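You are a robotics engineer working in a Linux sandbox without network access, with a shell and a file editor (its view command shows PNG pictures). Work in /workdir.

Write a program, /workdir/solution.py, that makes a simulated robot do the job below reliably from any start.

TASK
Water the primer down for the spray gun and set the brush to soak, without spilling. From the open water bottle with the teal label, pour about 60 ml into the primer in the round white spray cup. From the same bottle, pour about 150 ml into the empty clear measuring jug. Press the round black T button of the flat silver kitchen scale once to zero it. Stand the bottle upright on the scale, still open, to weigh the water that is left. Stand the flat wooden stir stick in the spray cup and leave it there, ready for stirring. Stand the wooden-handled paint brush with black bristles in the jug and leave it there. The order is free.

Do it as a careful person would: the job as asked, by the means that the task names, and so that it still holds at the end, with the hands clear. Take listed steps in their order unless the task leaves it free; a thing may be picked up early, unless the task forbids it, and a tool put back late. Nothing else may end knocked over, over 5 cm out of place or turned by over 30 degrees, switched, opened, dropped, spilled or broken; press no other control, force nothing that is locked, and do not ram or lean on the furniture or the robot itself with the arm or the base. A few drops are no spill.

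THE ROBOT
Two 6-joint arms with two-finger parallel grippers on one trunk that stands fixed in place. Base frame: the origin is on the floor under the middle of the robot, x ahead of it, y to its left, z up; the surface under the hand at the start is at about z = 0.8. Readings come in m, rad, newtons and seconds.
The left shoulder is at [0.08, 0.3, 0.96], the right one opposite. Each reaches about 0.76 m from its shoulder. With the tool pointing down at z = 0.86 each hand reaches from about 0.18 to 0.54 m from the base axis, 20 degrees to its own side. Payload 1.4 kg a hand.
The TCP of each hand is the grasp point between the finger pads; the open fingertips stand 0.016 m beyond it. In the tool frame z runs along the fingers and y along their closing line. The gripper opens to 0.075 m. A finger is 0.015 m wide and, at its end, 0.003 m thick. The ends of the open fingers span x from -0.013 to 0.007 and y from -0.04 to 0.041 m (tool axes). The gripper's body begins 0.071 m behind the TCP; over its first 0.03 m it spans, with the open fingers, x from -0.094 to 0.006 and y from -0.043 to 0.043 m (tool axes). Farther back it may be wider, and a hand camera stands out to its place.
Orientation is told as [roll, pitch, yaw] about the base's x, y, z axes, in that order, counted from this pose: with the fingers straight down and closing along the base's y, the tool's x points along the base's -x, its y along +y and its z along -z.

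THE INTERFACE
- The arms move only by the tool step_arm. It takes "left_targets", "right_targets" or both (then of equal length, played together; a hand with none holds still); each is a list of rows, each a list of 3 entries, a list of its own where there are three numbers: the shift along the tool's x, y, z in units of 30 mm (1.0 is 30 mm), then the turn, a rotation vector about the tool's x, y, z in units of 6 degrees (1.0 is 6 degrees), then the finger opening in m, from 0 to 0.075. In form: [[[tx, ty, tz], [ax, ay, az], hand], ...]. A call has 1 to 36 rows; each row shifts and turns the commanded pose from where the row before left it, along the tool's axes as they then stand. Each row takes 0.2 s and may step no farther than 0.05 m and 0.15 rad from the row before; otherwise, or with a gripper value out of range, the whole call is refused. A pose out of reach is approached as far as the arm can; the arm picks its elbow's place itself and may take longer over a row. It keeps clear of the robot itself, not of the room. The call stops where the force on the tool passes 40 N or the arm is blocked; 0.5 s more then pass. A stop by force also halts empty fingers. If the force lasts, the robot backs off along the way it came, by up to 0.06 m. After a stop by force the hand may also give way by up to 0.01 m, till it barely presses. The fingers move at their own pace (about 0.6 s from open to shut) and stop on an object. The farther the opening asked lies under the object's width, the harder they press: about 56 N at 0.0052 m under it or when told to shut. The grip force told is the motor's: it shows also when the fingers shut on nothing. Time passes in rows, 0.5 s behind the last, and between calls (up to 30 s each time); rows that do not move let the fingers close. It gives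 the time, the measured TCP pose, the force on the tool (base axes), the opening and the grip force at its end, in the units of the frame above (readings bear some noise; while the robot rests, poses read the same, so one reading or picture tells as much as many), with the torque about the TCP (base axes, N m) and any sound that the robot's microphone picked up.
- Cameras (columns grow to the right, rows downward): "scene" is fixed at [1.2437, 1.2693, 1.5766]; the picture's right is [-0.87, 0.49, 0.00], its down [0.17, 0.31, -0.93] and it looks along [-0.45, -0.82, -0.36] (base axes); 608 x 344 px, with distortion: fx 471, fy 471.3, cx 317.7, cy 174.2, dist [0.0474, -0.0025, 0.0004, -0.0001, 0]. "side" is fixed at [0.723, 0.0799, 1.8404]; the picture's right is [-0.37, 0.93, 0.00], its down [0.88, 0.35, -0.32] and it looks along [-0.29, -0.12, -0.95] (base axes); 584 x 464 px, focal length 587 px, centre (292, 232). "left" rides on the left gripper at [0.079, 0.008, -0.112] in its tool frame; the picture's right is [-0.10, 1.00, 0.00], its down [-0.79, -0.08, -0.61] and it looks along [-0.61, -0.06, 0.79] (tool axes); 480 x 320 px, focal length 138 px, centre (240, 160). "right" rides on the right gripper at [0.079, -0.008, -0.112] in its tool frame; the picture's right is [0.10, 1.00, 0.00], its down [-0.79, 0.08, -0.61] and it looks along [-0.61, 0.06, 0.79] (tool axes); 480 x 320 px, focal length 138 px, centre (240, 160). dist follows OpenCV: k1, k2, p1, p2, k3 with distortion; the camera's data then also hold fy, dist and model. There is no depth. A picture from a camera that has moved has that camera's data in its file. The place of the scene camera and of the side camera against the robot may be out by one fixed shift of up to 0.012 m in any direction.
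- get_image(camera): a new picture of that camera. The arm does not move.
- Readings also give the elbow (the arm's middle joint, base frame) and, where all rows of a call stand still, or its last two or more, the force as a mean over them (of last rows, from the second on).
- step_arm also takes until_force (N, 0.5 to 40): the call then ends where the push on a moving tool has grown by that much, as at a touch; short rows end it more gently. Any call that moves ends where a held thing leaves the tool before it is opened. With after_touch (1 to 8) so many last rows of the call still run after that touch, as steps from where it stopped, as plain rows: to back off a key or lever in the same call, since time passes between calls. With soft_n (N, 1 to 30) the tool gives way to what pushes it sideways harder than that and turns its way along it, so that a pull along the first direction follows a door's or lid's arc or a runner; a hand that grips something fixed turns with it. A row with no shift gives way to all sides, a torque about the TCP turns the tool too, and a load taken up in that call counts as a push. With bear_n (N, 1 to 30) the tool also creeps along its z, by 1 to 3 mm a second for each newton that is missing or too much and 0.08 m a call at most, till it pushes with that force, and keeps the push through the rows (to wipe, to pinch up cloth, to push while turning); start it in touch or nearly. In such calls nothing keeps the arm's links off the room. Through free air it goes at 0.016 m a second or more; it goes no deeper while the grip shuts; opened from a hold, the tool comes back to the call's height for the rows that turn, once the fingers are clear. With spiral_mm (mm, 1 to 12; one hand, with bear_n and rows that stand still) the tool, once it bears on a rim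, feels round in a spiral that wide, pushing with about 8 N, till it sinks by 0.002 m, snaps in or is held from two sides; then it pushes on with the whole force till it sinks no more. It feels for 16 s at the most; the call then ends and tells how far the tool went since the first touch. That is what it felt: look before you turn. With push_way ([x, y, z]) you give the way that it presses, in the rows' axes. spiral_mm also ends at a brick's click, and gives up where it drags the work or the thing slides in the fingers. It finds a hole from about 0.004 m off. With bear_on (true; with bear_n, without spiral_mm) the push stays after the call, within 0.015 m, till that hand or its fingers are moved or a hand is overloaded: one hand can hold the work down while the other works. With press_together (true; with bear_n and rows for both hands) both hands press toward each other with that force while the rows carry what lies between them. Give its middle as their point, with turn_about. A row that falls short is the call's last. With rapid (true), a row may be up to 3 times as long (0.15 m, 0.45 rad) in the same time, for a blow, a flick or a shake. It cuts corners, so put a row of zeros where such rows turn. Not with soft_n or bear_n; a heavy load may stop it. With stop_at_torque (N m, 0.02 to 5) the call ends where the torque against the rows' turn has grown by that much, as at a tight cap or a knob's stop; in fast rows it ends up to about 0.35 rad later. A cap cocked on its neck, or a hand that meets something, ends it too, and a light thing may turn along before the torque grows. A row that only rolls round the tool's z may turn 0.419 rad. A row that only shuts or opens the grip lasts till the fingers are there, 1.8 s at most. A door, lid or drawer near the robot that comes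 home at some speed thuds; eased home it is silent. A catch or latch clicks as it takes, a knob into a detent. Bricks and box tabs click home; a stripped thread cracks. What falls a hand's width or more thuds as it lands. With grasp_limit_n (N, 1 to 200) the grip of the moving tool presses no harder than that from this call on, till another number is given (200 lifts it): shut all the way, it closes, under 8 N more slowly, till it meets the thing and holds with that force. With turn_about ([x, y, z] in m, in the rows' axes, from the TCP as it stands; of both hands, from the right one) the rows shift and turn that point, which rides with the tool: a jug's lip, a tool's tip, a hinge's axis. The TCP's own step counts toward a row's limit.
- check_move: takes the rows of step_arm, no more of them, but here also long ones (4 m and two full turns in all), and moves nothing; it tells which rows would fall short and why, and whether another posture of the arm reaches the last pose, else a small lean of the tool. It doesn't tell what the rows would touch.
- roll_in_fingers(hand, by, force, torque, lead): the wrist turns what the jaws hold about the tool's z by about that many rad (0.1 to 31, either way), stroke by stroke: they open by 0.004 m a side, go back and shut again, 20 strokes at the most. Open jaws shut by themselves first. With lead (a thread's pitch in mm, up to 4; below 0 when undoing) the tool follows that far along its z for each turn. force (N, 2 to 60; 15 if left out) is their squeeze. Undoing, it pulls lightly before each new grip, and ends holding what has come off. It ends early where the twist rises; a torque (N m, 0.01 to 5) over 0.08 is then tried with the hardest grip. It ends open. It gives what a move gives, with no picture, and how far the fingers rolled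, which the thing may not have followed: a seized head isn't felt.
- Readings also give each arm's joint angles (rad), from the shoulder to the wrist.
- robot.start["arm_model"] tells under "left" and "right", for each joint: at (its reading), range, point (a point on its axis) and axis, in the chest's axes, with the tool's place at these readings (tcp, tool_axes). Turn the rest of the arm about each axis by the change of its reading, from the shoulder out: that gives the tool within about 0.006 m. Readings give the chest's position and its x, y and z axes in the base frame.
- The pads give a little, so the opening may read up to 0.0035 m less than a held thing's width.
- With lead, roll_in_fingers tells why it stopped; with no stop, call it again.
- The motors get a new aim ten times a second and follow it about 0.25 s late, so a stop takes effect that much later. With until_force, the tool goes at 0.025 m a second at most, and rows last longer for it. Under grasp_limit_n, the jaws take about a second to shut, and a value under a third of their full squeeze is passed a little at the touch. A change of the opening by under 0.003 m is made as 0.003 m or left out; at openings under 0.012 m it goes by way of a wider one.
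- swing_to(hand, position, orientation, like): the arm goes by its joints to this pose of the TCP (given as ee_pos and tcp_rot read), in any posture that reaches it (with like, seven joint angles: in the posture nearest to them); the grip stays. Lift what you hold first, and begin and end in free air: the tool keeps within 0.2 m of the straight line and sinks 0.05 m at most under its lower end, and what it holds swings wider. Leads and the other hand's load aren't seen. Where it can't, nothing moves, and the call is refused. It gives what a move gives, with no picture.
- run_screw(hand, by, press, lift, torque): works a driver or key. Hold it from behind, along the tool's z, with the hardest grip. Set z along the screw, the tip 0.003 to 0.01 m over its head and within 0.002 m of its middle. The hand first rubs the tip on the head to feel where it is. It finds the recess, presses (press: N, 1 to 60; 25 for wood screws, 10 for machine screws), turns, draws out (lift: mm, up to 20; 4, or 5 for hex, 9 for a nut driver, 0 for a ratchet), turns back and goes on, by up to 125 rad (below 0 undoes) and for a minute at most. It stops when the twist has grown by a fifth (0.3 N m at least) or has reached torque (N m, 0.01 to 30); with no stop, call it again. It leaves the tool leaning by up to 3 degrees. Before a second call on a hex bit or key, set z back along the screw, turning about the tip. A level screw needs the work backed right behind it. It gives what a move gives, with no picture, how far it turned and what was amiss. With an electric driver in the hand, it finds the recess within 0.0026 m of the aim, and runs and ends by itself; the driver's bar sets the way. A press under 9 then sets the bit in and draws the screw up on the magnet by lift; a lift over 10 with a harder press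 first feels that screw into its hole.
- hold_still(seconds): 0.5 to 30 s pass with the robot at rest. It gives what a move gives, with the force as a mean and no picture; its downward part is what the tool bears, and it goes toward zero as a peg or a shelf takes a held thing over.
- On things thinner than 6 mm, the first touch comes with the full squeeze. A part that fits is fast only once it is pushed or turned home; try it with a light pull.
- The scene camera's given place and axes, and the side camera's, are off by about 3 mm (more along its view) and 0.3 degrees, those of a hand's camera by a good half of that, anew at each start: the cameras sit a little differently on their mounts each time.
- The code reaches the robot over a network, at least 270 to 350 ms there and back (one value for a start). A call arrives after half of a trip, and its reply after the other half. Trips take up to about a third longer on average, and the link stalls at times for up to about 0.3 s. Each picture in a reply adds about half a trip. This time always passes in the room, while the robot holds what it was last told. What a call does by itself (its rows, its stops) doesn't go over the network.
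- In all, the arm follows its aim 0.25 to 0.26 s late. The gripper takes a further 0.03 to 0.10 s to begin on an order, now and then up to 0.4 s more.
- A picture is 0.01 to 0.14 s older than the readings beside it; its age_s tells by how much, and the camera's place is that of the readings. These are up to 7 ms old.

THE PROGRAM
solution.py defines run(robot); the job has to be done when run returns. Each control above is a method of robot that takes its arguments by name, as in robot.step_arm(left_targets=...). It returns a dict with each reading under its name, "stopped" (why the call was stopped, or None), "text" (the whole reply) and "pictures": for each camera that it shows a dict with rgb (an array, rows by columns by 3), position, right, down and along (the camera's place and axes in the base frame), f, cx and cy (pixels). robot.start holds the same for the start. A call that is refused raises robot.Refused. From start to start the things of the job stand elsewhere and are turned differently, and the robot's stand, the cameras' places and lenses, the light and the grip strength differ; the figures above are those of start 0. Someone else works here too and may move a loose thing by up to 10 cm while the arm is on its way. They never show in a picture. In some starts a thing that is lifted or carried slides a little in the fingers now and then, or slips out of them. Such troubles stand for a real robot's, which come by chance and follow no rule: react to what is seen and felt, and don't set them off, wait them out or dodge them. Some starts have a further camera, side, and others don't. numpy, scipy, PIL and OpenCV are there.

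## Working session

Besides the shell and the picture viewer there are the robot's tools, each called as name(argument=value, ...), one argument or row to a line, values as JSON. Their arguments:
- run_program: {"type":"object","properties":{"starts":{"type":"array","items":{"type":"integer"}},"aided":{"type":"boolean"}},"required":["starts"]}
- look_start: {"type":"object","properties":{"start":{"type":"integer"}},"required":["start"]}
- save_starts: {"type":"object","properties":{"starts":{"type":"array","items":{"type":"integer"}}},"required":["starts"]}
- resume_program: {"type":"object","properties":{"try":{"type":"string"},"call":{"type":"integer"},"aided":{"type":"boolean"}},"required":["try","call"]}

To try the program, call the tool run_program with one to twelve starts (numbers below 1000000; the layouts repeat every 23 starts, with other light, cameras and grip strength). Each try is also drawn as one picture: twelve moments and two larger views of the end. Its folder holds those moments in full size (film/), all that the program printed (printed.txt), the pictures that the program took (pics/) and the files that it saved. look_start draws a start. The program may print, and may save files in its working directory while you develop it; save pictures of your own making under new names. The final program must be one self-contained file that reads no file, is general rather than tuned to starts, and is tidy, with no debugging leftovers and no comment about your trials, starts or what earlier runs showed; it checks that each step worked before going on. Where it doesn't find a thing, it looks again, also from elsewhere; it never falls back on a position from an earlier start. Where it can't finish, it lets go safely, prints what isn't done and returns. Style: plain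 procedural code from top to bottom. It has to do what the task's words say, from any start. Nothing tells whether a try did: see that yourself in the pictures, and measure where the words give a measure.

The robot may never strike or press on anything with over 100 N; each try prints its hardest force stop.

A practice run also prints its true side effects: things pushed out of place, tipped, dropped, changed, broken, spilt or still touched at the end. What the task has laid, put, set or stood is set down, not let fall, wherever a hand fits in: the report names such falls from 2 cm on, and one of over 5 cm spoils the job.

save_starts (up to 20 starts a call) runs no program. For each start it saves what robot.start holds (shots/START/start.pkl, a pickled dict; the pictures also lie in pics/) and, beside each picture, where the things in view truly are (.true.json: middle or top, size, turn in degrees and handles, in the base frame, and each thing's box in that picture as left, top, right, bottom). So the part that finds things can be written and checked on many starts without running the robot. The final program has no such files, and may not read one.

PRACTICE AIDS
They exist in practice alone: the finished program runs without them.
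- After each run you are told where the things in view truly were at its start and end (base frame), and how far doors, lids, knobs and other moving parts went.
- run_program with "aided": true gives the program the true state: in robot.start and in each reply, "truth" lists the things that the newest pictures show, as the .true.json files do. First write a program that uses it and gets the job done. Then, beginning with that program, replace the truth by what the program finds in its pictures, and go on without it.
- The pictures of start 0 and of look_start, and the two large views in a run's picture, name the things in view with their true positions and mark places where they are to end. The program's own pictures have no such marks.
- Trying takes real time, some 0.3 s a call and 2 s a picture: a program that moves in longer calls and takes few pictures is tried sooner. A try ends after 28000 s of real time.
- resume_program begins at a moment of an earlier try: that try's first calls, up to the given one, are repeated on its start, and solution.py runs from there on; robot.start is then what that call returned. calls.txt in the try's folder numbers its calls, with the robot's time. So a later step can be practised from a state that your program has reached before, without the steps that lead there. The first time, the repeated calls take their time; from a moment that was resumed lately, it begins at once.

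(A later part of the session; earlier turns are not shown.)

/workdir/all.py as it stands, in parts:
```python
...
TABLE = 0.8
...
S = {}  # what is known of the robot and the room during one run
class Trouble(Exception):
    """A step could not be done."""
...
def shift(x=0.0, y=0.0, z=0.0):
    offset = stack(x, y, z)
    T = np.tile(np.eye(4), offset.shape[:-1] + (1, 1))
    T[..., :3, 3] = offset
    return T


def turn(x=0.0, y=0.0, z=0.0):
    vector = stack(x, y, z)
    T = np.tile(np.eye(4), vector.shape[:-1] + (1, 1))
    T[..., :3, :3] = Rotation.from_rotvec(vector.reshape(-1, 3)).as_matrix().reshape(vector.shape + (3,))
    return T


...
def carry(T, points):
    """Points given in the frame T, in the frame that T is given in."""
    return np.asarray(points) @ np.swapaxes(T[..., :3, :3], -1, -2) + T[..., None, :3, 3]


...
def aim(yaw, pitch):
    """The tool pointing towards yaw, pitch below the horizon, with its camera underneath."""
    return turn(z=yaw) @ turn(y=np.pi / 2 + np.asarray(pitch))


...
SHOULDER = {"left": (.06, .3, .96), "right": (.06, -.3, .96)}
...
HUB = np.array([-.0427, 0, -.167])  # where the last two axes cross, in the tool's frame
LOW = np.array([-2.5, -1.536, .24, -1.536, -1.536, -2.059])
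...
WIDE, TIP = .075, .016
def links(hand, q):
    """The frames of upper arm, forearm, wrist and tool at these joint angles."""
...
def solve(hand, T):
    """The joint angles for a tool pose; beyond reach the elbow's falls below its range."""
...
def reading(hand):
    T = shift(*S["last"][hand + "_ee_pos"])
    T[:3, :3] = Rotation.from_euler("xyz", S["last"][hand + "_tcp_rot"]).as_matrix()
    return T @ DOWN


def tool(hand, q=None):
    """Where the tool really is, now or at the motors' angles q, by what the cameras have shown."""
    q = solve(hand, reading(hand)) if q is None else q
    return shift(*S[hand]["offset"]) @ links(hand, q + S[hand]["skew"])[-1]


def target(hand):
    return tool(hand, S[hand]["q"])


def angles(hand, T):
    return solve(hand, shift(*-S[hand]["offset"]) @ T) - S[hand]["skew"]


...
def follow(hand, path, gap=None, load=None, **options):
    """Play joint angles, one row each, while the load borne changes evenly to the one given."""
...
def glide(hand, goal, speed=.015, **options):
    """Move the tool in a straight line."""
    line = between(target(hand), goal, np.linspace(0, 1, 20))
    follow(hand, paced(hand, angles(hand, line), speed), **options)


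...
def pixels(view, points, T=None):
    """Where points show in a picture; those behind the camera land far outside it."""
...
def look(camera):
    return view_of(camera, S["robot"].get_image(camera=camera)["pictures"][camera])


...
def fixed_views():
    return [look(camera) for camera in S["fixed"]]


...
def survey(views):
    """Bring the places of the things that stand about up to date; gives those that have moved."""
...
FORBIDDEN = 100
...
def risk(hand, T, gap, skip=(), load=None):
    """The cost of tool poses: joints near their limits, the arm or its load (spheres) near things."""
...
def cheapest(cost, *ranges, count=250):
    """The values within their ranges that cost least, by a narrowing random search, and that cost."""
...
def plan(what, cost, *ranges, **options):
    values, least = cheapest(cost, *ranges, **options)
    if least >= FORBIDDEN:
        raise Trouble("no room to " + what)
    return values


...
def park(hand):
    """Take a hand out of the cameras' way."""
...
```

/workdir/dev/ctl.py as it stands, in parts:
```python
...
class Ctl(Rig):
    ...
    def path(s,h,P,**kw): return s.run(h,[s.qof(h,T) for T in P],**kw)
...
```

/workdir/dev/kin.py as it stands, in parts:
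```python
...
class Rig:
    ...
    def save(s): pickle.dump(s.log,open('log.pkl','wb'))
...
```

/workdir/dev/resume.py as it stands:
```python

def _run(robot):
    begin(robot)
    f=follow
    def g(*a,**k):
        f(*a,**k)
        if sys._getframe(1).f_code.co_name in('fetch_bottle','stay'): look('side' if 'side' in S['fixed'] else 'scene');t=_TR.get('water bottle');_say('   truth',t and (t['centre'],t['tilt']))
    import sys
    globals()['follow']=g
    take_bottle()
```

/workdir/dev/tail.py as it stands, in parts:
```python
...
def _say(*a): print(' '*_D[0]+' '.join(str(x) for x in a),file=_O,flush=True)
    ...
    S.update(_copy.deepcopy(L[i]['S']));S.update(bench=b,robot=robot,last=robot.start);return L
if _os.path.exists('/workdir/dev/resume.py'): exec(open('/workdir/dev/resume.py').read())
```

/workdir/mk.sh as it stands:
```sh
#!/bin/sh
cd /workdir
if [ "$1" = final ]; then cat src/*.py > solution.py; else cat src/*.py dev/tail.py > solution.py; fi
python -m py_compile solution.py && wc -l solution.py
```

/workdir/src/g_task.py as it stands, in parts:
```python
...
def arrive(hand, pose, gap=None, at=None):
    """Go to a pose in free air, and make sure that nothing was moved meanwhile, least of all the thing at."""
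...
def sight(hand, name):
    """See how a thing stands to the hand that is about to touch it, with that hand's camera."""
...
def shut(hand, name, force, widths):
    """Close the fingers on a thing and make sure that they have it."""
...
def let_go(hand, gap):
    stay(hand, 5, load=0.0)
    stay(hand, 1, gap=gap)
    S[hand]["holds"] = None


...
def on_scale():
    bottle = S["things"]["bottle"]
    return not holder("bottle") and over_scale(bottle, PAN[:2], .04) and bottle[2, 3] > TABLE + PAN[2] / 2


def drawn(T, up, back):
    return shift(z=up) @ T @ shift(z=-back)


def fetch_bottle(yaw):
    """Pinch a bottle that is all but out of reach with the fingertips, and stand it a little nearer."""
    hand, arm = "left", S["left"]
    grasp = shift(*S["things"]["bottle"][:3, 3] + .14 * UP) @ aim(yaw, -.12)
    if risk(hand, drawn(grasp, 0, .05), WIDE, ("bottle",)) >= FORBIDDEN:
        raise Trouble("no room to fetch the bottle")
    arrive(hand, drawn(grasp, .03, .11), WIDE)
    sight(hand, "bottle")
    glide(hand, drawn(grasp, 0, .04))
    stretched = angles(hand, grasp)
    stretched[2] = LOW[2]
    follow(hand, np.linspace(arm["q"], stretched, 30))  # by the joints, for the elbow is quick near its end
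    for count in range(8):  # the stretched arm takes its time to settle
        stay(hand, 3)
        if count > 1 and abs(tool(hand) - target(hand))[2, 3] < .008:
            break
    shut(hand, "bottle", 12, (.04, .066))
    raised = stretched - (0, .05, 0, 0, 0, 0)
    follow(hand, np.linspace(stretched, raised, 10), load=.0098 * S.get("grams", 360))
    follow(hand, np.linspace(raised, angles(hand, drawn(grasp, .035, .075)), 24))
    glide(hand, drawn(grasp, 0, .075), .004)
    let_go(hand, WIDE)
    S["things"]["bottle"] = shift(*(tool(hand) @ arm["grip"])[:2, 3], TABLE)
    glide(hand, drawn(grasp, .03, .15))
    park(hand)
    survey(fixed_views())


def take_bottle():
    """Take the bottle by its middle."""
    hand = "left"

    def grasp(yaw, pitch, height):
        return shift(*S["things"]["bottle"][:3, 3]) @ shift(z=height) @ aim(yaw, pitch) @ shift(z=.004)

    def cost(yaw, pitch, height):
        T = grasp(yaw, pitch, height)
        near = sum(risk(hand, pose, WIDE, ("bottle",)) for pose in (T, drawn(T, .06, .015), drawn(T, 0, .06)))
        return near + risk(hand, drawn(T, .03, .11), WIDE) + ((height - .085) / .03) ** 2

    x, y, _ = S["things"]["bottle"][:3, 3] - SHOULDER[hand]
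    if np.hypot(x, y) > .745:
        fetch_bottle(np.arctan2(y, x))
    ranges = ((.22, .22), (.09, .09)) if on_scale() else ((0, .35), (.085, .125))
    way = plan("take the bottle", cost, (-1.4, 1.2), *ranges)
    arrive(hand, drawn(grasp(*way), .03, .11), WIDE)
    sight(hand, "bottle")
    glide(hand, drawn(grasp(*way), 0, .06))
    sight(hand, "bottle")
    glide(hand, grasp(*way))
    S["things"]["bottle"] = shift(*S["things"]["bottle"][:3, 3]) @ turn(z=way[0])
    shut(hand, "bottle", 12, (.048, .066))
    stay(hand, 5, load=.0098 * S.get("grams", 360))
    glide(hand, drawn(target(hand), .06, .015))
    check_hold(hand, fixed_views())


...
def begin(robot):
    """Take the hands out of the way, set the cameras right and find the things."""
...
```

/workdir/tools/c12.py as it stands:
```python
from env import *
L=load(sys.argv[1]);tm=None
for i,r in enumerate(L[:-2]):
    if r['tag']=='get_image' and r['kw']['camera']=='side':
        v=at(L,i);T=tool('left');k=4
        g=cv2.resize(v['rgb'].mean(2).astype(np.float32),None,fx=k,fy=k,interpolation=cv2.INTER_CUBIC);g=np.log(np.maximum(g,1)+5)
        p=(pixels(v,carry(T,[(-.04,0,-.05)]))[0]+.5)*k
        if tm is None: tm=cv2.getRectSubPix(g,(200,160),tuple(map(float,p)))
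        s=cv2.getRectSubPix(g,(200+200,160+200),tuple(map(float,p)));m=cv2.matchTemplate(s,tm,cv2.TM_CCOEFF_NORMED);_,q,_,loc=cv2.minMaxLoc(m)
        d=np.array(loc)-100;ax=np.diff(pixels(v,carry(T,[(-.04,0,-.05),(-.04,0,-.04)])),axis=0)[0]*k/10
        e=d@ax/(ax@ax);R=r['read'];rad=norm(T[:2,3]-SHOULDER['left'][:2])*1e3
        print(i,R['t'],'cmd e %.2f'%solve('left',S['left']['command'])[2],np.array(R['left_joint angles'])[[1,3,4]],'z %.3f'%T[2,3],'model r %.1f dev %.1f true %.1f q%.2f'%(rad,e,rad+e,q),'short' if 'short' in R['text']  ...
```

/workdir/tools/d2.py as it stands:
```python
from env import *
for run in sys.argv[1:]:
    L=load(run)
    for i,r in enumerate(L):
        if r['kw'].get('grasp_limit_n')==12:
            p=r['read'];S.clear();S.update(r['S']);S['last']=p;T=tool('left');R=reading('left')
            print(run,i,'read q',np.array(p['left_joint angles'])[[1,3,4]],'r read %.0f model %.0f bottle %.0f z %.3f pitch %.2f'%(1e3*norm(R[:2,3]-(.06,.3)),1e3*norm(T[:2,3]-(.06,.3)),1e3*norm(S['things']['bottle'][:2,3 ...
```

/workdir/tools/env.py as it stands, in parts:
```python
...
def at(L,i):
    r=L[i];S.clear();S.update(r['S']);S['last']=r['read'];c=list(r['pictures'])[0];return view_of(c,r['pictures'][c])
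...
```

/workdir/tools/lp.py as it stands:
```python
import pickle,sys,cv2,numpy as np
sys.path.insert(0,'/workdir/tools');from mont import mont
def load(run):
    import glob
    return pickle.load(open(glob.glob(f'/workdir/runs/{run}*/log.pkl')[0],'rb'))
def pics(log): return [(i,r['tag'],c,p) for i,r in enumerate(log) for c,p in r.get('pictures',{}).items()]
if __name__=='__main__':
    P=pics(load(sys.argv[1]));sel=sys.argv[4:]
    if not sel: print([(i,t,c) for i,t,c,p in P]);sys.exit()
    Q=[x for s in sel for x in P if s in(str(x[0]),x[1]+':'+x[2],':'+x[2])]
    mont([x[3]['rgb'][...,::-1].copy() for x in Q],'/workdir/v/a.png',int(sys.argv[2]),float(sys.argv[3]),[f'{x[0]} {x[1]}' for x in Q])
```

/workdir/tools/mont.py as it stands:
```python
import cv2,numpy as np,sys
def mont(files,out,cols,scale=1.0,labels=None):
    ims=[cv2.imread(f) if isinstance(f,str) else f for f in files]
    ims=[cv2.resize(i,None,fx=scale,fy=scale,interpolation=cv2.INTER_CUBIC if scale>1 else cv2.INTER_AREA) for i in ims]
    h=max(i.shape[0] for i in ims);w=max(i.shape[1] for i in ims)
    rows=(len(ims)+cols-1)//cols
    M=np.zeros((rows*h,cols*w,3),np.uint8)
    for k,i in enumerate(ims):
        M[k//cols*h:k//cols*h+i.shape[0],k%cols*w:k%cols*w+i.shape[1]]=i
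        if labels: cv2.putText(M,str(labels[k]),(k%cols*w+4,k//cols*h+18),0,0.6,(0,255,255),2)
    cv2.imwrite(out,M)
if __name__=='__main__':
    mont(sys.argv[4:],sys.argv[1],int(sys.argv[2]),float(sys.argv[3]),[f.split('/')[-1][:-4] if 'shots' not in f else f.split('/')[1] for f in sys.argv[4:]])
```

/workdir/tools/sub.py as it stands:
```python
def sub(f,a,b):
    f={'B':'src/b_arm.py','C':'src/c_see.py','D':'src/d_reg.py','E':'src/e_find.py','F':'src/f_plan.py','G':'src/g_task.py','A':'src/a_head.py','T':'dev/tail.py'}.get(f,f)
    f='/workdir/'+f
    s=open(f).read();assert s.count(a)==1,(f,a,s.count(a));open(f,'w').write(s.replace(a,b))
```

```bash
cd /workdir && python - <<'E'
import sys
sys.path.insert(0,'tools')
from sub import sub
s=open('src/g_task.py').read()
a=s.index('def fetch_bottle');b=s.index('def take_bottle')
new='''def fetch_bottle():
    """Pinch a bottle that is all but out of reach with the fingertips, and stand it a little nearer."""
    hand, arm = "left", S["left"]

    def farthest():  # an elbow that is straighter than this sags
        x, y, z = S["things"]["bottle"][:3, 3]
        yaw = np.arctan2(y - SHOULDER[hand][1], x - SHOULDER[hand][0])
        poses = shift(x, y, z + .14) @ turn(z=yaw) @ shift(x=-np.arange(0, .1, .001)) @ aim(0, -.14)
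        return poses[np.argmax(angles(hand, poses)[:, 2] > .58)]

    if risk(hand, drawn(farthest(), .01, .06), WIDE, ("bottle",)) >= FORBIDDEN:
        raise Trouble("no room to fetch the bottle")
    arrive(hand, drawn(farthest(), .03, .1), WIDE)
    sight(hand, "bottle")
    grasp = farthest()
    glide(hand, drawn(grasp, .005, .04))
    glide(hand, grasp, .004)
    shut(hand, "bottle", 12, (.04, .066))
    glide(hand, drawn(grasp, .016, .012), .003, load=.0098 * S.get("grams", 360))
    glide(hand, drawn(grasp, .02, .055), .005)
    glide(hand, drawn(grasp, 0, .055), .004)
    let_go(hand, WIDE)
    S["things"]["bottle"] = shift(*(tool(hand) @ arm["grip"])[:2, 3], TABLE)
    glide(hand, drawn(grasp, .03, .13))
    park(hand)
    survey(fixed_views())


'''
open('src/g_task.py','w').write(s[:a]+new+s[b:])
sub('G','''    x, y, _ = S["things"]["bottle"][:3, 3] - SHOULDER[hand]
    if np.hypot(x, y) > .745:
        fetch_bottle(np.arctan2(y, x))
    ranges = ((.22, .22), (.09, .09)) if on_scale() else ((0, .35), (.085, .125))
    way = plan("take the bottle", cost, (-1.4, 1.2), *ranges)
''','''    ranges = (-1.4, 1.2), *(((.22, .22), (.09, .09)) if on_scale() else ((0, .35), (.085, .125)))
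    if not on_scale() and cheapest(cost, *ranges)[1] >= FORBIDDEN:
        fetch_bottle()
    way = plan("take the bottle", cost, *ranges)
''')
open('dev/resume.py','w').write('''
def _run(robot):
    begin(robot)
    f=follow
    def g(*a,**k):
        f(*a,**k)
        if 'fetch_bottle' in [x.name for x in _tb.extract_stack()]: look('scene');t=_TR.get('water bottle');_say('   truth',t and (t['centre'],t['tilt']))
    globals()['follow']=g
    try: take_bottle()
    except Trouble: pass
''')
E
./mk.sh
```

```text
1551 solution.py
```

run_program(
  starts=[13,36,59],
  aided=true,
)

```text
start 13: the program ran to its end; ended at 54 s after 24 calls; force stops 0; side effects: none; picture: runs/031_start13/film.png
truly, at the start (base frame, m): kitchen scale tare button middle [0.454, 0.175, 0.819], slid to -0.0 (shut 0.0, open 0.002); water bottle middle [0.822, 0.172, 0.9], turned -114.0 degrees; spray cup middle [0.506, 0.047, 0.859], turned -87.0 degrees; measuring jug middle [0.599, -0.135, 0.873], turned -158.0 degrees; kitchen scale pan top [0.558, 0.23, 0.818], turned -90.0 degrees; stir stick middle [0.371, 0.025, 0.802], turned -86.0 degrees; paint brush middle [0.419, -0.265, 0.808], turned -180.0 degrees; water bottle cap middle [0.41, 0.27, 0.805], turned -90.0 degrees; kitchen scale middle [0.54, 0.23, 0.809], turned -90.0 degrees
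truly, at the end (base frame, m): kitchen scale tare button middle [0.454, 0.175, 0.819], slid to -0.0 (shut 0.0, open 0.002); water bottle middle [0.823, 0.171, 0.9], turned -107.0 degrees; spray cup middle [0.506, 0.047, 0.859], turned -87.0 degrees; measuring jug middle [0.599, -0.135, 0.873], turned -158.0 degrees; kitchen scale pan top [0.558, 0.23, 0.818], turned -90.0 degrees; stir stick middle [0.371, 0.025, 0.802], turned -86.0 degrees; paint brush middle [0.419, -0.265, 0.808], turned -180.0 degrees; paint can key middle [0.934, 0.271, 0.803], turned -51.0 degrees; kitchen scale middle [0.54, 0.23, 0.809], turned -90.0 degrees; dust sheet middle [1.025, 0.0, 0.8], its own corners [[0.625, 0.62, 0.8], [0.625, -0.62, 0.8], [1.425, -0.62, 0.8], [1.425, 0.62, 0.8]], 100% lying open; water bottle cap middle [0.41, 0.27, 0.805], turned -90.0 degrees; primer can middle [1.203, 0.077, 0.894], turned -90.0 degrees
truly, parts that move: kitchen scale tare button slides from 0 (shut) to 2 (open) mm: -0 at the start, -0 to -0 on the way, -0 at the end

start 36: the program ran to its end; ended at 51 s after 20 calls; force stops 0; side effects: water bottle is still touched; picture: runs/031_start36/film.png
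truly, at the start (base frame, m): kitchen scale tare button middle [0.454, 0.175, 0.819], slid to -0.0 (shut 0.0, open 0.002); water bottle middle [0.822, 0.172, 0.9], turned -114.0 degrees; spray cup middle [0.506, 0.047, 0.859], turned -87.0 degrees; measuring jug middle [0.599, -0.135, 0.873], turned -158.0 degrees; kitchen scale pan top [0.558, 0.23, 0.818], turned -90.0 degrees; stir stick middle [0.371, 0.025, 0.802], turned -86.0 degrees; paint brush middle [0.419, -0.265, 0.808], turned -180.0 degrees; water bottle cap middle [0.41, 0.27, 0.805], turned -90.0 degrees; kitchen scale middle [0.54, 0.23, 0.809], turned -90.0 degrees
truly, at the end (base frame, m): kitchen scale tare button middle [0.454, 0.175, 0.819], slid to -0.0 (shut 0.0, open 0.002); water bottle middle [0.841, 0.165, 0.901], turned -110.0 degrees; spray cup middle [0.506, 0.047, 0.859], turned -87.0 degrees; measuring jug middle [0.599, -0.135, 0.873], turned -158.0 degrees; kitchen scale pan top [0.558, 0.23, 0.818], turned -90.0 degrees; stir stick middle [0.371, 0.025, 0.802], turned -86.0 degrees; paint brush middle [0.419, -0.265, 0.808], turned -180.0 degrees; kitchen scale middle [0.54, 0.23, 0.809], turned -90.0 degrees; dust sheet middle [1.025, 0.0, 0.8], its own corners [[0.625, 0.62, 0.8], [0.625, -0.62, 0.8], [1.425, -0.62, 0.8], [1.425, 0.62, 0.8]], 100% lying open; water bottle cap middle [0.41, 0.27, 0.805], turned -90.0 degrees; primer can middle [1.203, 0.077, 0.894], turned -90.0 degrees
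truly, parts that move: kitchen scale tare button slides from 0 (shut) to 2 (open) mm: -0 at the start, -0 to -0 on the way, -0 at the end

start 59: the program ran to its end; ended at 54 s after 24 calls; force stops 0; side effects: none; picture: runs/031_start59/film.png
truly, at the start (base frame, m): kitchen scale tare button middle [0.454, 0.175, 0.819], slid to -0.0 (shut 0.0, open 0.002); water bottle middle [0.822, 0.172, 0.9], turned -114.0 degrees; spray cup middle [0.506, 0.047, 0.859], turned -87.0 degrees; measuring jug middle [0.599, -0.135, 0.873], turned -158.0 degrees; kitchen scale pan top [0.558, 0.23, 0.818], turned -90.0 degrees; stir stick middle [0.371, 0.025, 0.802], turned -86.0 degrees; paint brush middle [0.419, -0.265, 0.808], turned -180.0 degrees; water bottle cap middle [0.41, 0.27, 0.805], turned -90.0 degrees; kitchen scale middle [0.54, 0.23, 0.809], turned -90.0 degrees
truly, at the end (base frame, m): kitchen scale tare button middle [0.454, 0.175, 0.819], slid to -0.0 (shut 0.0, open 0.002); water bottle middle [0.821, 0.169, 0.9], turned -106.0 degrees; spray cup middle [0.506, 0.047, 0.859], turned -87.0 degrees; measuring jug middle [0.599, -0.135, 0.873], turned -158.0 degrees; kitchen scale pan top [0.558, 0.23, 0.818], turned -90.0 degrees; stir stick middle [0.371, 0.025, 0.802], turned -86.0 degrees; paint brush middle [0.419, -0.265, 0.808], turned -180.0 degrees; kitchen scale middle [0.54, 0.23, 0.809], turned -90.0 degrees; dust sheet middle [1.025, 0.0, 0.8], its own corners [[0.625, 0.62, 0.8], [0.625, -0.62, 0.8], [1.425, -0.62, 0.8], [1.425, 0.62, 0.8]], 100% lying open; water bottle cap middle [0.41, 0.27, 0.805], turned -90.0 degrees; primer can middle [1.203, 0.077, 0.894], turned -90.0 degrees
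truly, parts that move: kitchen scale tare button slides from 0 (shut) to 2 (open) mm: -0 at the start, -0 to -0 on the way, -0 at the end
```

```bash
cd /workdir && for s in 13 36 59; do echo == $s; sed -n '/> fetch/,/TROUBLE/p' runs/031_start$s/out.txt | cut -c1-130 | sed 's/^ *//' | grep -v '^plan\|^survey' | tail -9; done; cd tools; python d2.py 031_start13 031_start36 031_start59
```

```text
== 13
truth ([0.822, 0.172, 0.9], 0)
l #16 n=17 at [0.8   0.179 0.94 ] err [ 0 -2  5] [ 0.  -0.2 -0.2] op 0.0749 0.0 F [5.3, -0.6, 1.0]
truth ([0.822, 0.172, 0.9], 0)
l #18 n=1 at [0.8   0.179 0.94 ] err [ 0 -3  2] [ 0.1  0.1 -0.4] op 0.0533 8.6 F [-12.3, 2.2, 3.4]
truth ([0.824, 0.171, 0.9], 1)
l #20 n=3 at [0.8   0.179 0.94 ] err [ 0 -2  2] [ 0.1 -0.2 -0.4] op 0.0518 9.7 F [-1.2, -0.7, 0.9]
truth ([0.824, 0.171, 0.9], 1)
! 22 ['stopped in row 9 (left hand): the held thing left the tool; the commanded pose is now the measured one']
TROUBLE the arm was stopped: stopped in row 9 (left hand): the held thing left the tool; the commanded pose is now the measured 
== 36
l #9 n=25 at [0.703 0.187 0.956] err [1 0 2] [0.2 0.  0.3] op 0.075 0.1 F [-3.4, 1.2, 1.4]
truth ([0.822, 0.172, 0.9], 0)
fit bottle left13 q=0.57 w=136 moved [5 4 9] [ 0.4  0.2 -0. ] | vs truth [ 2 -1  9] tilt 0.4/0
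l #14 n=9 at [0.757 0.178 0.939] err [0 0 0] [ 0.3  0.  -0. ] op 0.075 0.0 F [-7.7, 1.3, 2.6]
truth ([0.822, 0.172, 0.9], 0)
l #16 n=17 at [0.796 0.171 0.94 ] err [2 0 6] [ 0.2 -0.5 -0.1] op 0.075 0.1 F [4.7, -1.2, 0.3]
truth ([0.822, 0.172, 0.9], 0)
! 18 ['stopped in row 1 (left hand): the held thing left the tool; the commanded pose is now the measured one']
TROUBLE the arm was stopped: stopped in row 1 (left hand): the held thing left the tool; the commanded pose is now the measured 
== 59
truth ([0.822, 0.172, 0.9], 0)
l #16 n=17 at [0.812 0.174 0.94 ] err [ 0 -2  5] [ 0.2 -0.2 -0.3] op 0.0751 0.1 F [4.9, -0.6, 0.9]
truth ([0.822, 0.172, 0.9], 0)
l #18 n=1 at [0.812 0.174 0.94 ] err [ 1 -1  4] [ 0.2 -0.4 -0.3] op 0.053 8.2 F [7.3, -1.4, 1.0]
truth ([0.823, 0.169, 0.9], 1)
l #20 n=3 at [0.812 0.174 0.94 ] err [ 0 -1  3] [ 0.2 -0.5 -0.4] op 0.053 8.1 F [-0.5, 0.1, 0.6]
truth ([0.823, 0.169, 0.9], 1)
! 22 ['stopped in row 10 (left hand): the held thing left the tool; the commanded pose is now the measured one']
TROUBLE the arm was stopped: stopped in row 10 (left hand): the held thing left the tool; the commanded pose is now the measured
031_start13 18 read q [ 1.417  0.578 -0.496] r read 772 model 751 bottle 766 z 0.945 pitch -0.14 off [-0.022  0.003  0.   ] op 0.0533 None
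031_start36 18 read q [ 1.421  0.55  -0.463] r read 773 model 749 bottle 770 z 0.946 pitch -0.15 off [-0.025  0.003 -0.006] op 0.0302 stopped in row 1 (left hand): the held thing left the tool; the commanded pose is now the measured one
031_start59 18 read q [ 1.429  0.56  -0.496] r read 772 model 763 bottle 773 z 0.945 pitch -0.14 off [-0.01   0.002  0.002] op 0.053 None
```

```bash
cd /workdir/tools && cat > d1.py <<'E'
from env import *
from PIL import Image
import glob
out=[]
for run,f,i in (('030_start13',8,23),('030_start13',5,12)):
    L=load(run)
    j=[k for k,r in enumerate(L) if r['tag']=='get_image' and r['kw']['camera']=='scene'][-1]
    v=at(L,j);at(L,i)
    fs=sorted(glob.glob(f'../runs/{run}/film/*'))
    im=np.array(Image.open(fs[f]).convert('RGB'));h,w=v['rgb'].shape[:2];s=min(640/w,400/h)
    oy=(400-h*s)/2;ox=(640-w*s)/2
    k=2;im=cv2.resize(im,None,fx=k,fy=k,interpolation=cv2.INTER_CUBIC)
    q=solve('left',reading('left'));u,fo,wr,T=[shift(*S['origin'])@x for x in links('left',q)];print(S['origin'],q,S['left']['offset'],S['left']['skew'])
    P=np.array([u[:3,3],fo[:3,3],wr[:3,3],carry(T,[HUB])[0],T[:3,3],*carry(T,[(0,.039,TIP),(0,-.039,TIP),(.084,0,-.12)]),[.06,.3,.92]+S['origin']])
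    p=(pixels(v,P)+.5)*s*k+(ox*k,oy*k)
    for q in p: cv2.circle(im,tuple(q.astype(int)),4,(255,0,0),-1)
    cv2.polylines(im,[p[:5].astype(np.int32)],False,(255,255,0),1)
    out.append(im[250:770])
Image.fromarray(np.vstack(out)).save('/tmp/m.png')
E
python d1.py
```

```text
[-0.003  0.003 -0.002] [-0.162  1.576  0.332 -0.35  -0.009  0.028] [-0.022  0.002  0.002] [ 0.     0.     0.    -0.067  0.002 -0.026]
[-0.003  0.003 -0.002] [-0.162  0.916  1.524 -0.922 -0.009  0.028] [-0.019  0.003 -0.001] [ 0.     0.     0.    -0.067  0.002 -0.026]
```

View /tmp/m.png

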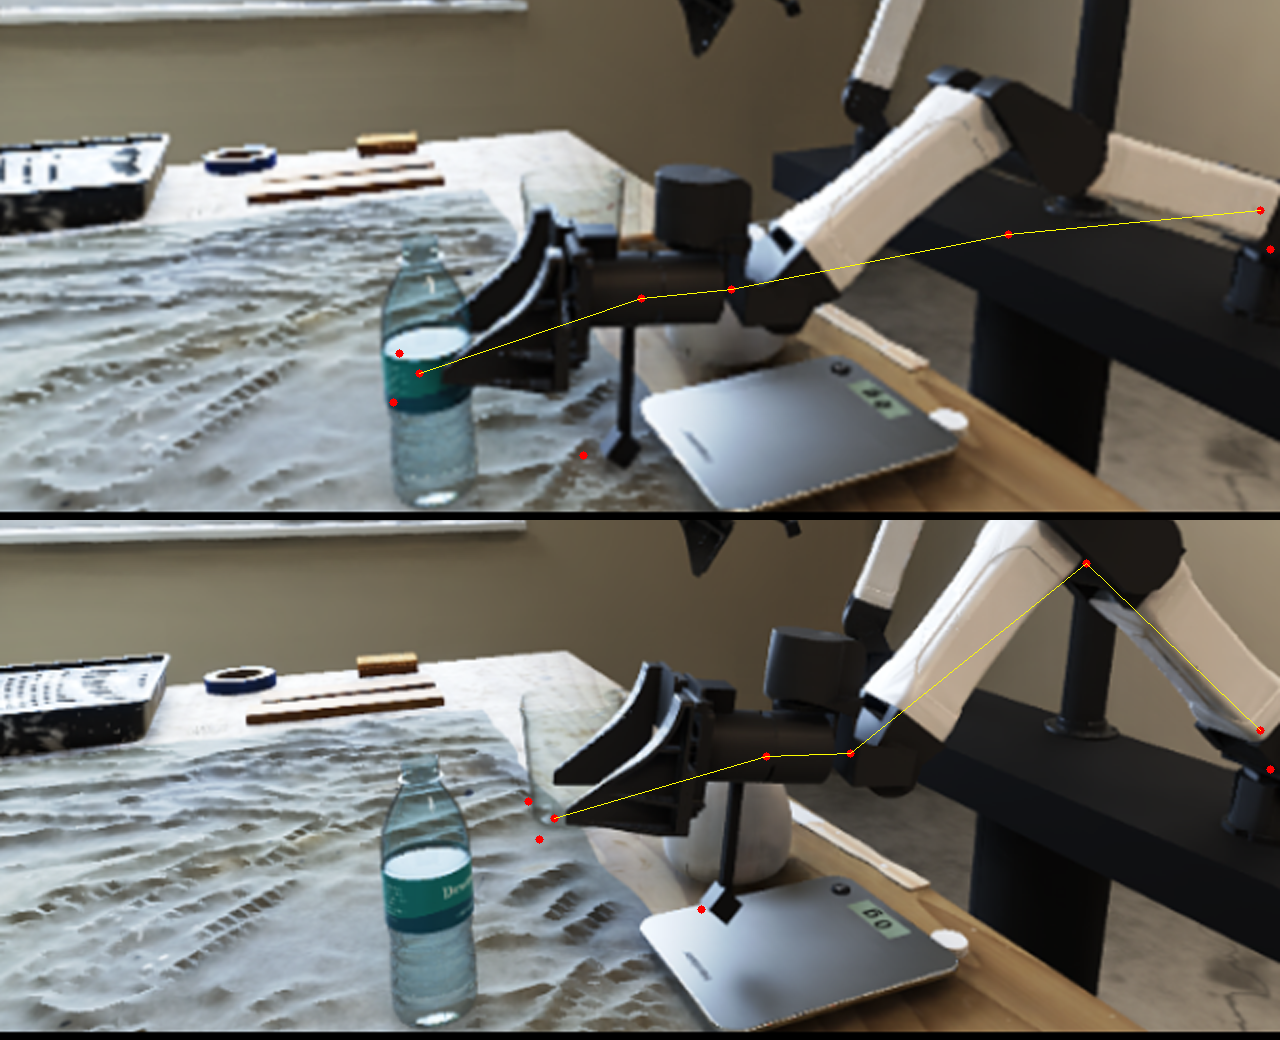

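```bash
cd /workdir && cat > dev/resume.py <<'E'
def _run(robot):
    begin(robot)
    hand,arm='left',S['left']
    x,y,z=S['things']['bottle'][:3,3];yaw=np.arctan2(y-.3,x-.06)
    poses=shift(x,y,z+.145)@turn(z=yaw)@shift(x=-np.arange(0,.1,.001))@aim(0,-.12)
    g=poses[np.argmax(angles(hand,poses)[:,2]>.58)]
    arrive(hand,drawn(g,.03,.1),WIDE);sight(hand,'bottle');glide(hand,drawn(g,0,.025));look('side');glide(hand,g,.004);look('side')
    q=arm['q'];d=q[2]-.3
    follow(hand,np.linspace(q,q+(0,d/2,-d,d/2,0,0),10)[1:]);look('side')
    for k in range(22):
        S['last']=robot.step_arm(left_targets=[[[0,0,(.0002 if k<8 else .0005 if k<16 else .002)/.03],[0,0,0],.075]]+[[[0,0,0],[0,0,0],.075]]*3);look('side')
E
./mk.sh; sed -i 's/for i,r in enumerate(L\[:-2\]):/for i,r in list(enumerate(L[:-2]))[13:]:/; s/print(i,R\[.t.\],.cmd e %.2f.%solve(.left.,S\[.left.\]\[.command.\])\[2\],/print(i,/' tools/c12.py
```

```text
1551 solution.py
```

run_program(
  starts=[36,59],
  aided=true,
)

```text
start 36: the program ran to its end; ended at 99 s after 64 calls; force stops 0; side effects: none; picture: runs/032_start36/film.png
truly, at the start (base frame, m): kitchen scale tare button middle [0.454, 0.175, 0.819], slid to -0.0 (shut 0.0, open 0.002); water bottle middle [0.822, 0.172, 0.9], turned -114.0 degrees; spray cup middle [0.506, 0.047, 0.859], turned -87.0 degrees; measuring jug middle [0.599, -0.135, 0.873], turned -158.0 degrees; kitchen scale pan top [0.558, 0.23, 0.818], turned -90.0 degrees; stir stick middle [0.371, 0.025, 0.802], turned -86.0 degrees; paint brush middle [0.419, -0.265, 0.808], turned -180.0 degrees; water bottle cap middle [0.41, 0.27, 0.805], turned -90.0 degrees; kitchen scale middle [0.54, 0.23, 0.809], turned -90.0 degrees
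truly, at the end (base frame, m): kitchen scale tare button middle [0.454, 0.175, 0.819], slid to -0.0 (shut 0.0, open 0.002); water bottle middle [0.822, 0.172, 0.9], turned -114.0 degrees; spray cup middle [0.506, 0.047, 0.859], turned -87.0 degrees; measuring jug middle [0.599, -0.135, 0.873], turned -158.0 degrees; kitchen scale pan top [0.558, 0.23, 0.818], turned -90.0 degrees; stir stick middle [0.371, 0.025, 0.802], turned -86.0 degrees; paint brush middle [0.419, -0.265, 0.808], turned -180.0 degrees; kitchen scale middle [0.54, 0.23, 0.809], turned -90.0 degrees; dust sheet middle [1.025, 0.0, 0.8], its own corners [[0.625, 0.62, 0.8], [0.625, -0.62, 0.8], [1.425, -0.62, 0.8], [1.425, 0.62, 0.8]], 100% lying open; primer can middle [1.203, 0.077, 0.894], turned -90.0 degrees; water bottle cap middle [0.41, 0.27, 0.805], turned -90.0 degrees
truly, parts that move: kitchen scale tare button slides from 0 (shut) to 2 (open) mm: -0 at the start, -0 to -0 on the way, -0 at the end

start 59: the program ran to its end; ended at 46 s after 17 calls; force stops 0; side effects: none; picture: runs/032_start59/film.png
truly, at the start (base frame, m): kitchen scale tare button middle [0.454, 0.175, 0.819], slid to -0.0 (shut 0.0, open 0.002); water bottle middle [0.822, 0.172, 0.9], turned -114.0 degrees; spray cup middle [0.506, 0.047, 0.859], turned -87.0 degrees; measuring jug middle [0.599, -0.135, 0.873], turned -158.0 degrees; kitchen scale pan top [0.558, 0.23, 0.818], turned -90.0 degrees; stir stick middle [0.371, 0.025, 0.802], turned -86.0 degrees; paint brush middle [0.419, -0.265, 0.808], turned -180.0 degrees; water bottle cap middle [0.41, 0.27, 0.805], turned -90.0 degrees; kitchen scale middle [0.54, 0.23, 0.809], turned -90.0 degrees
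truly, at the end (base frame, m): kitchen scale tare button middle [0.454, 0.175, 0.819], slid to -0.0 (shut 0.0, open 0.002); water bottle middle [0.822, 0.172, 0.9], turned -114.0 degrees; spray cup middle [0.506, 0.047, 0.859], turned -87.0 degrees; measuring jug middle [0.599, -0.135, 0.873], turned -158.0 degrees; kitchen scale pan top [0.558, 0.23, 0.818], turned -90.0 degrees; stir stick middle [0.371, 0.025, 0.802], turned -86.0 degrees; paint brush middle [0.419, -0.265, 0.808], turned -180.0 degrees; kitchen scale middle [0.54, 0.23, 0.809], turned -90.0 degrees; dust sheet middle [1.025, 0.0, 0.8], its own corners [[0.625, 0.62, 0.8], [0.625, -0.62, 0.8], [1.425, -0.62, 0.8], [1.425, 0.62, 0.8]], 100% lying open; primer can middle [1.203, 0.077, 0.894], turned -90.0 degrees; water bottle cap middle [0.41, 0.27, 0.805], turned -90.0 degrees
truly, parts that move: kitchen scale tare button slides from 0 (shut) to 2 (open) mm: -0 at the start, -0 to -0 on the way, -0 at the end
ine 1490, in g
    try: r=f(*a,**k)
           ~^^^^^^^^
  File "solution.py", line 214, in follow
    raise Trouble("the arm was stopped: " + S["last"]["stopped"])
<run_path>.Trouble: the arm was stopped: stopped in row 9 (left hand): the arm was blocked; the commanded pose is now the measured one
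```

```bash
cd /workdir/tools; for s in 36 59; do python c12.py 032_start$s | sed 's/model r //; s/ dev.*true / /'; done
```

```text
14 [ 1.244  0.901 -0.607] z 0.941 726.6 726.6 q1.00 
16 [ 1.478  0.449 -0.36 ] z 0.927 750.9 741.0 q0.92 
18 [ 1.538  0.339 -0.307] z 0.924 752.9 732.3 q0.90 
20 [ 1.538  0.34  -0.307] z 0.923 753.3 731.7 q0.90 
22 [ 1.541  0.335 -0.304] z 0.923 753.4 731.8 q0.90 
24 [ 1.541  0.335 -0.304] z 0.923 753.3 731.7 q0.90 
26 [ 1.541  0.333 -0.304] z 0.923 753.4 731.8 q0.90 
28 [ 1.534  0.328 -0.307] z 0.932 753.6 735.2 q0.92 
30 [ 1.534  0.326 -0.307] z 0.932 753.5 735.1 q0.92 
32 [ 1.534  0.326 -0.307] z 0.933 753.5 735.4 q0.92 
34 [ 1.534  0.326 -0.307] z 0.933 753.6 735.2 q0.92 
36 [ 1.534  0.325 -0.307] z 0.933 753.6 735.4 q0.92 
38 [ 1.534  0.325 -0.307] z 0.933 753.8 735.4 q0.93 
40 [ 1.534  0.323 -0.307] z 0.934 753.8 735.7 q0.93 
42 [ 1.541  0.323 -0.304] z 0.928 753.4 733.3 q0.92 
44 [ 1.541  0.323 -0.304] z 0.928 753.4 733.3 q0.91 
46 [ 1.541  0.323 -0.304] z 0.928 753.4 733.3 q0.92 
48 [ 1.541  0.325 -0.305] z 0.928 753.4 733.3 q0.91 
50 [ 1.541  0.325 -0.305] z 0.928 753.4 733.3 q0.92 
52 [ 1.541  0.325 -0.305] z 0.928 753.4 733.3 q0.92 short
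54 [ 1.522  0.316 -0.309] z 0.947 754.3 747.8 q0.89 
56 [ 1.524  0.305 -0.3  ] z 0.949 754.1 748.8 q0.94 short
58 [ 1.525  0.304 -0.3  ] z 0.949 754.2 748.9 q0.94 
60 [ 1.525  0.304 -0.3  ] z 0.949 754.2 748.9 q0.94 short
62 [ 1.525  0.304 -0.3  ] z 0.949 754.1 748.9 q0.94 
14 [ 1.222  0.974 -0.677] z 0.943 735.3 735.3 q1.00 
```

```bash
cd /workdir && python - <<'E'
import sys
sys.path.insert(0,'tools')
from sub import sub
s=open('src/g_task.py').read()
a=s.index('def fetch_bottle');b=s.index('def take_bottle')
new='''def fetch_bottle():
    """Pinch a bottle that is all but out of reach with the fingertips, and stand it a little nearer."""
    hand, arm = "left", S["left"]

    def farthest():  # an elbow that is straighter than this sags, till it is quite straight
        x, y, z = S["things"]["bottle"][:3, 3]
        yaw = np.arctan2(y - SHOULDER[hand][1], x - SHOULDER[hand][0])
        poses = shift(x, y, z + .14) @ turn(z=yaw) @ shift(x=-np.arange(0, .1, .001)) @ aim(0, -.12)
        return poses[np.argmax(angles(hand, poses)[:, 2] > .7)]

    if risk(hand, drawn(farthest(), .01, .05), WIDE, ("bottle",)) >= FORBIDDEN:
        raise Trouble("no room to fetch the bottle")
    arrive(hand, drawn(farthest(), .03, .09), WIDE)
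    sight(hand, "bottle")
    near = farthest()
    glide(hand, drawn(near, .005, .03))
    glide(hand, near, .006)
    stretched = arm["q"] + (arm["q"][2] - LOW[2]) * np.array([0, .5, -1, .5, 0, 0])
    for count in range(8):
        arm["command"] = arm["command"] @ shift(z=-.002 if count else -.008)  # ask for more than the arm has
        follow(hand, np.tile(stretched, (8, 1)))
        if (tool(hand) - target(hand))[2, 3] > -.006:
            break
    else:
        raise Trouble("the arm does not stretch")
    shut(hand, "bottle", 12, (.04, .066))
    follow(hand, np.tile(angles(hand, drawn(near, .008, 0)), (4, 1)))
    glide(hand, drawn(near, .015, .03), .004, load=.0098 * S.get("grams", 360))
    glide(hand, drawn(near, 0, .03), .004)
    let_go(hand, WIDE)
    S["things"]["bottle"] = shift(*(tool(hand) @ arm["grip"])[:2, 3], TABLE)
    glide(hand, drawn(near, .03, .11))
    park(hand)
    survey(fixed_views())


'''
open('src/g_task.py','w').write(s[:a]+new+s[b:])
open('dev/resume.py','w').write('''
def _run(robot):
    begin(robot)
    f=follow
    def g(*a,**k):
        f(*a,**k)
        if 'fetch_bottle' in [x.name for x in _tb.extract_stack()]: look('side');t=_TR.get('water bottle');_say('   truth',t and (t['centre'],t['tilt']))
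    globals()['follow']=g
    try: take_bottle()
    except Trouble: pass
''')
E
./mk.sh
```

```text
1559 solution.py
```

run_program(
  starts=[13,36,59],
  aided=true,
)

```text
start 13: the program ran to its end; ended at 110 s after 61 calls; force stops 0; side effects: water bottle is still touched; picture: runs/033_start13/film.png
truly, at the start (base frame, m): kitchen scale tare button middle [0.454, 0.175, 0.819], slid to -0.0 (shut 0.0, open 0.002); water bottle middle [0.822, 0.172, 0.9], turned -114.0 degrees; spray cup middle [0.506, 0.047, 0.859], turned -87.0 degrees; measuring jug middle [0.599, -0.135, 0.873], turned -158.0 degrees; kitchen scale pan top [0.558, 0.23, 0.818], turned -90.0 degrees; stir stick middle [0.371, 0.025, 0.802], turned -86.0 degrees; paint brush middle [0.419, -0.265, 0.808], turned -180.0 degrees; water bottle cap middle [0.41, 0.27, 0.805], turned -90.0 degrees; kitchen scale middle [0.54, 0.23, 0.809], turned -90.0 degrees
truly, at the end (base frame, m): kitchen scale tare button middle [0.453, 0.175, 0.819], slid to -0.0 (shut 0.0, open 0.002); water bottle middle [0.766, 0.178, 0.949], turned -115.0 degrees; spray cup middle [0.506, 0.047, 0.859], turned -87.0 degrees; measuring jug middle [0.599, -0.135, 0.873], turned -158.0 degrees; kitchen scale pan top [0.557, 0.23, 0.818], turned -90.0 degrees; stir stick middle [0.371, 0.025, 0.802], turned -86.0 degrees; paint brush middle [0.419, -0.265, 0.808], turned -180.0 degrees; paint can key middle [0.934, 0.271, 0.803], turned -51.0 degrees; kitchen scale middle [0.539, 0.23, 0.809], turned -90.0 degrees; dust sheet middle [1.025, 0.0, 0.8], its own corners [[0.625, 0.62, 0.8], [0.625, -0.62, 0.8], [1.425, -0.62, 0.8], [1.425, 0.62, 0.8]], 100% lying open; water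 bottle cap middle [0.41, 0.27, 0.805], turned -90.0 degrees
truly, parts that move: kitchen scale tare button slides from 0 (shut) to 2 (open) mm: -0 at the start, -0 to -0 on the way, -0 at the end

start 36: the program ran to its end; ended at 109 s after 57 calls; force stops 0; side effects: water bottle is still touched; picture: runs/033_start36/film.png
truly, at the start (base frame, m): kitchen scale tare button middle [0.454, 0.175, 0.819], slid to -0.0 (shut 0.0, open 0.002); water bottle middle [0.822, 0.172, 0.9], turned -114.0 degrees; spray cup middle [0.506, 0.047, 0.859], turned -87.0 degrees; measuring jug middle [0.599, -0.135, 0.873], turned -158.0 degrees; kitchen scale pan top [0.558, 0.23, 0.818], turned -90.0 degrees; stir stick middle [0.371, 0.025, 0.802], turned -86.0 degrees; paint brush middle [0.419, -0.265, 0.808], turned -180.0 degrees; water bottle cap middle [0.41, 0.27, 0.805], turned -90.0 degrees; kitchen scale middle [0.54, 0.23, 0.809], turned -90.0 degrees
truly, at the end (base frame, m): kitchen scale tare button middle [0.454, 0.175, 0.819], slid to -0.0 (shut 0.0, open 0.002); water bottle middle [0.763, 0.18, 0.951], turned -115.0 degrees; spray cup middle [0.506, 0.047, 0.859], turned -87.0 degrees; measuring jug middle [0.599, -0.135, 0.873], turned -158.0 degrees; kitchen scale pan top [0.558, 0.23, 0.818], turned -90.0 degrees; stir stick middle [0.371, 0.025, 0.802], turned -86.0 degrees; paint brush middle [0.419, -0.265, 0.808], turned -180.0 degrees; paint can key middle [0.934, 0.271, 0.803], turned -51.0 degrees; kitchen scale middle [0.54, 0.23, 0.809], turned -90.0 degrees; dust sheet middle [1.025, 0.0, 0.8], its own corners [[0.625, 0.62, 0.8], [0.625, -0.62, 0.8], [1.425, -0.62, 0.8], [1.425, 0.62, 0.8]], 100%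 lying open; water bottle cap middle [0.41, 0.27, 0.805], turned -90.0 degrees
truly, parts that move: kitchen scale tare button slides from 0 (shut) to 2 (open) mm: -0 at the start, -0 to -0 on the way, -0 at the end

start 59: the program ran to its end; ended at 63 s after 35 calls; force stops 0; side effects: none; picture: runs/033_start59/film.png
truly, at the start (base frame, m): kitchen scale tare button middle [0.454, 0.175, 0.819], slid to -0.0 (shut 0.0, open 0.002); water bottle middle [0.822, 0.172, 0.9], turned -114.0 degrees; spray cup middle [0.506, 0.047, 0.859], turned -87.0 degrees; measuring jug middle [0.599, -0.135, 0.873], turned -158.0 degrees; kitchen scale pan top [0.558, 0.23, 0.818], turned -90.0 degrees; stir stick middle [0.371, 0.025, 0.802], turned -86.0 degrees; paint brush middle [0.419, -0.265, 0.808], turned -180.0 degrees; water bottle cap middle [0.41, 0.27, 0.805], turned -90.0 degrees; kitchen scale middle [0.54, 0.23, 0.809], turned -90.0 degrees
truly, at the end (base frame, m): kitchen scale tare button middle [0.454, 0.175, 0.819], slid to -0.0 (shut 0.0, open 0.002); water bottle middle [0.822, 0.172, 0.9], turned -114.0 degrees; spray cup middle [0.506, 0.047, 0.859], turned -87.0 degrees; measuring jug middle [0.599, -0.135, 0.873], turned -158.0 degrees; stir stick middle [0.371, 0.025, 0.802], turned -86.0 degrees; paint brush middle [0.419, -0.265, 0.808], turned -180.0 degrees; kitchen scale middle [0.54, 0.23, 0.809], turned -90.0 degrees; dust sheet middle [1.025, 0.0, 0.8], its own corners [[0.625, 0.62, 0.8], [0.625, -0.62, 0.8], [1.425, -0.62, 0.8], [1.425, 0.62, 0.8]], 100% lying open; primer can middle [1.203, 0.077, 0.894], turned -90.0 degrees; water bottle cap middle [0.41, 0.27, 0.805], turned -90.0 degrees
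truly, parts that move: kitchen scale tare button slides from 0 (shut) to 2 (open) mm: -0 at the start, -0 to -0 on the way, -0 at the end
```

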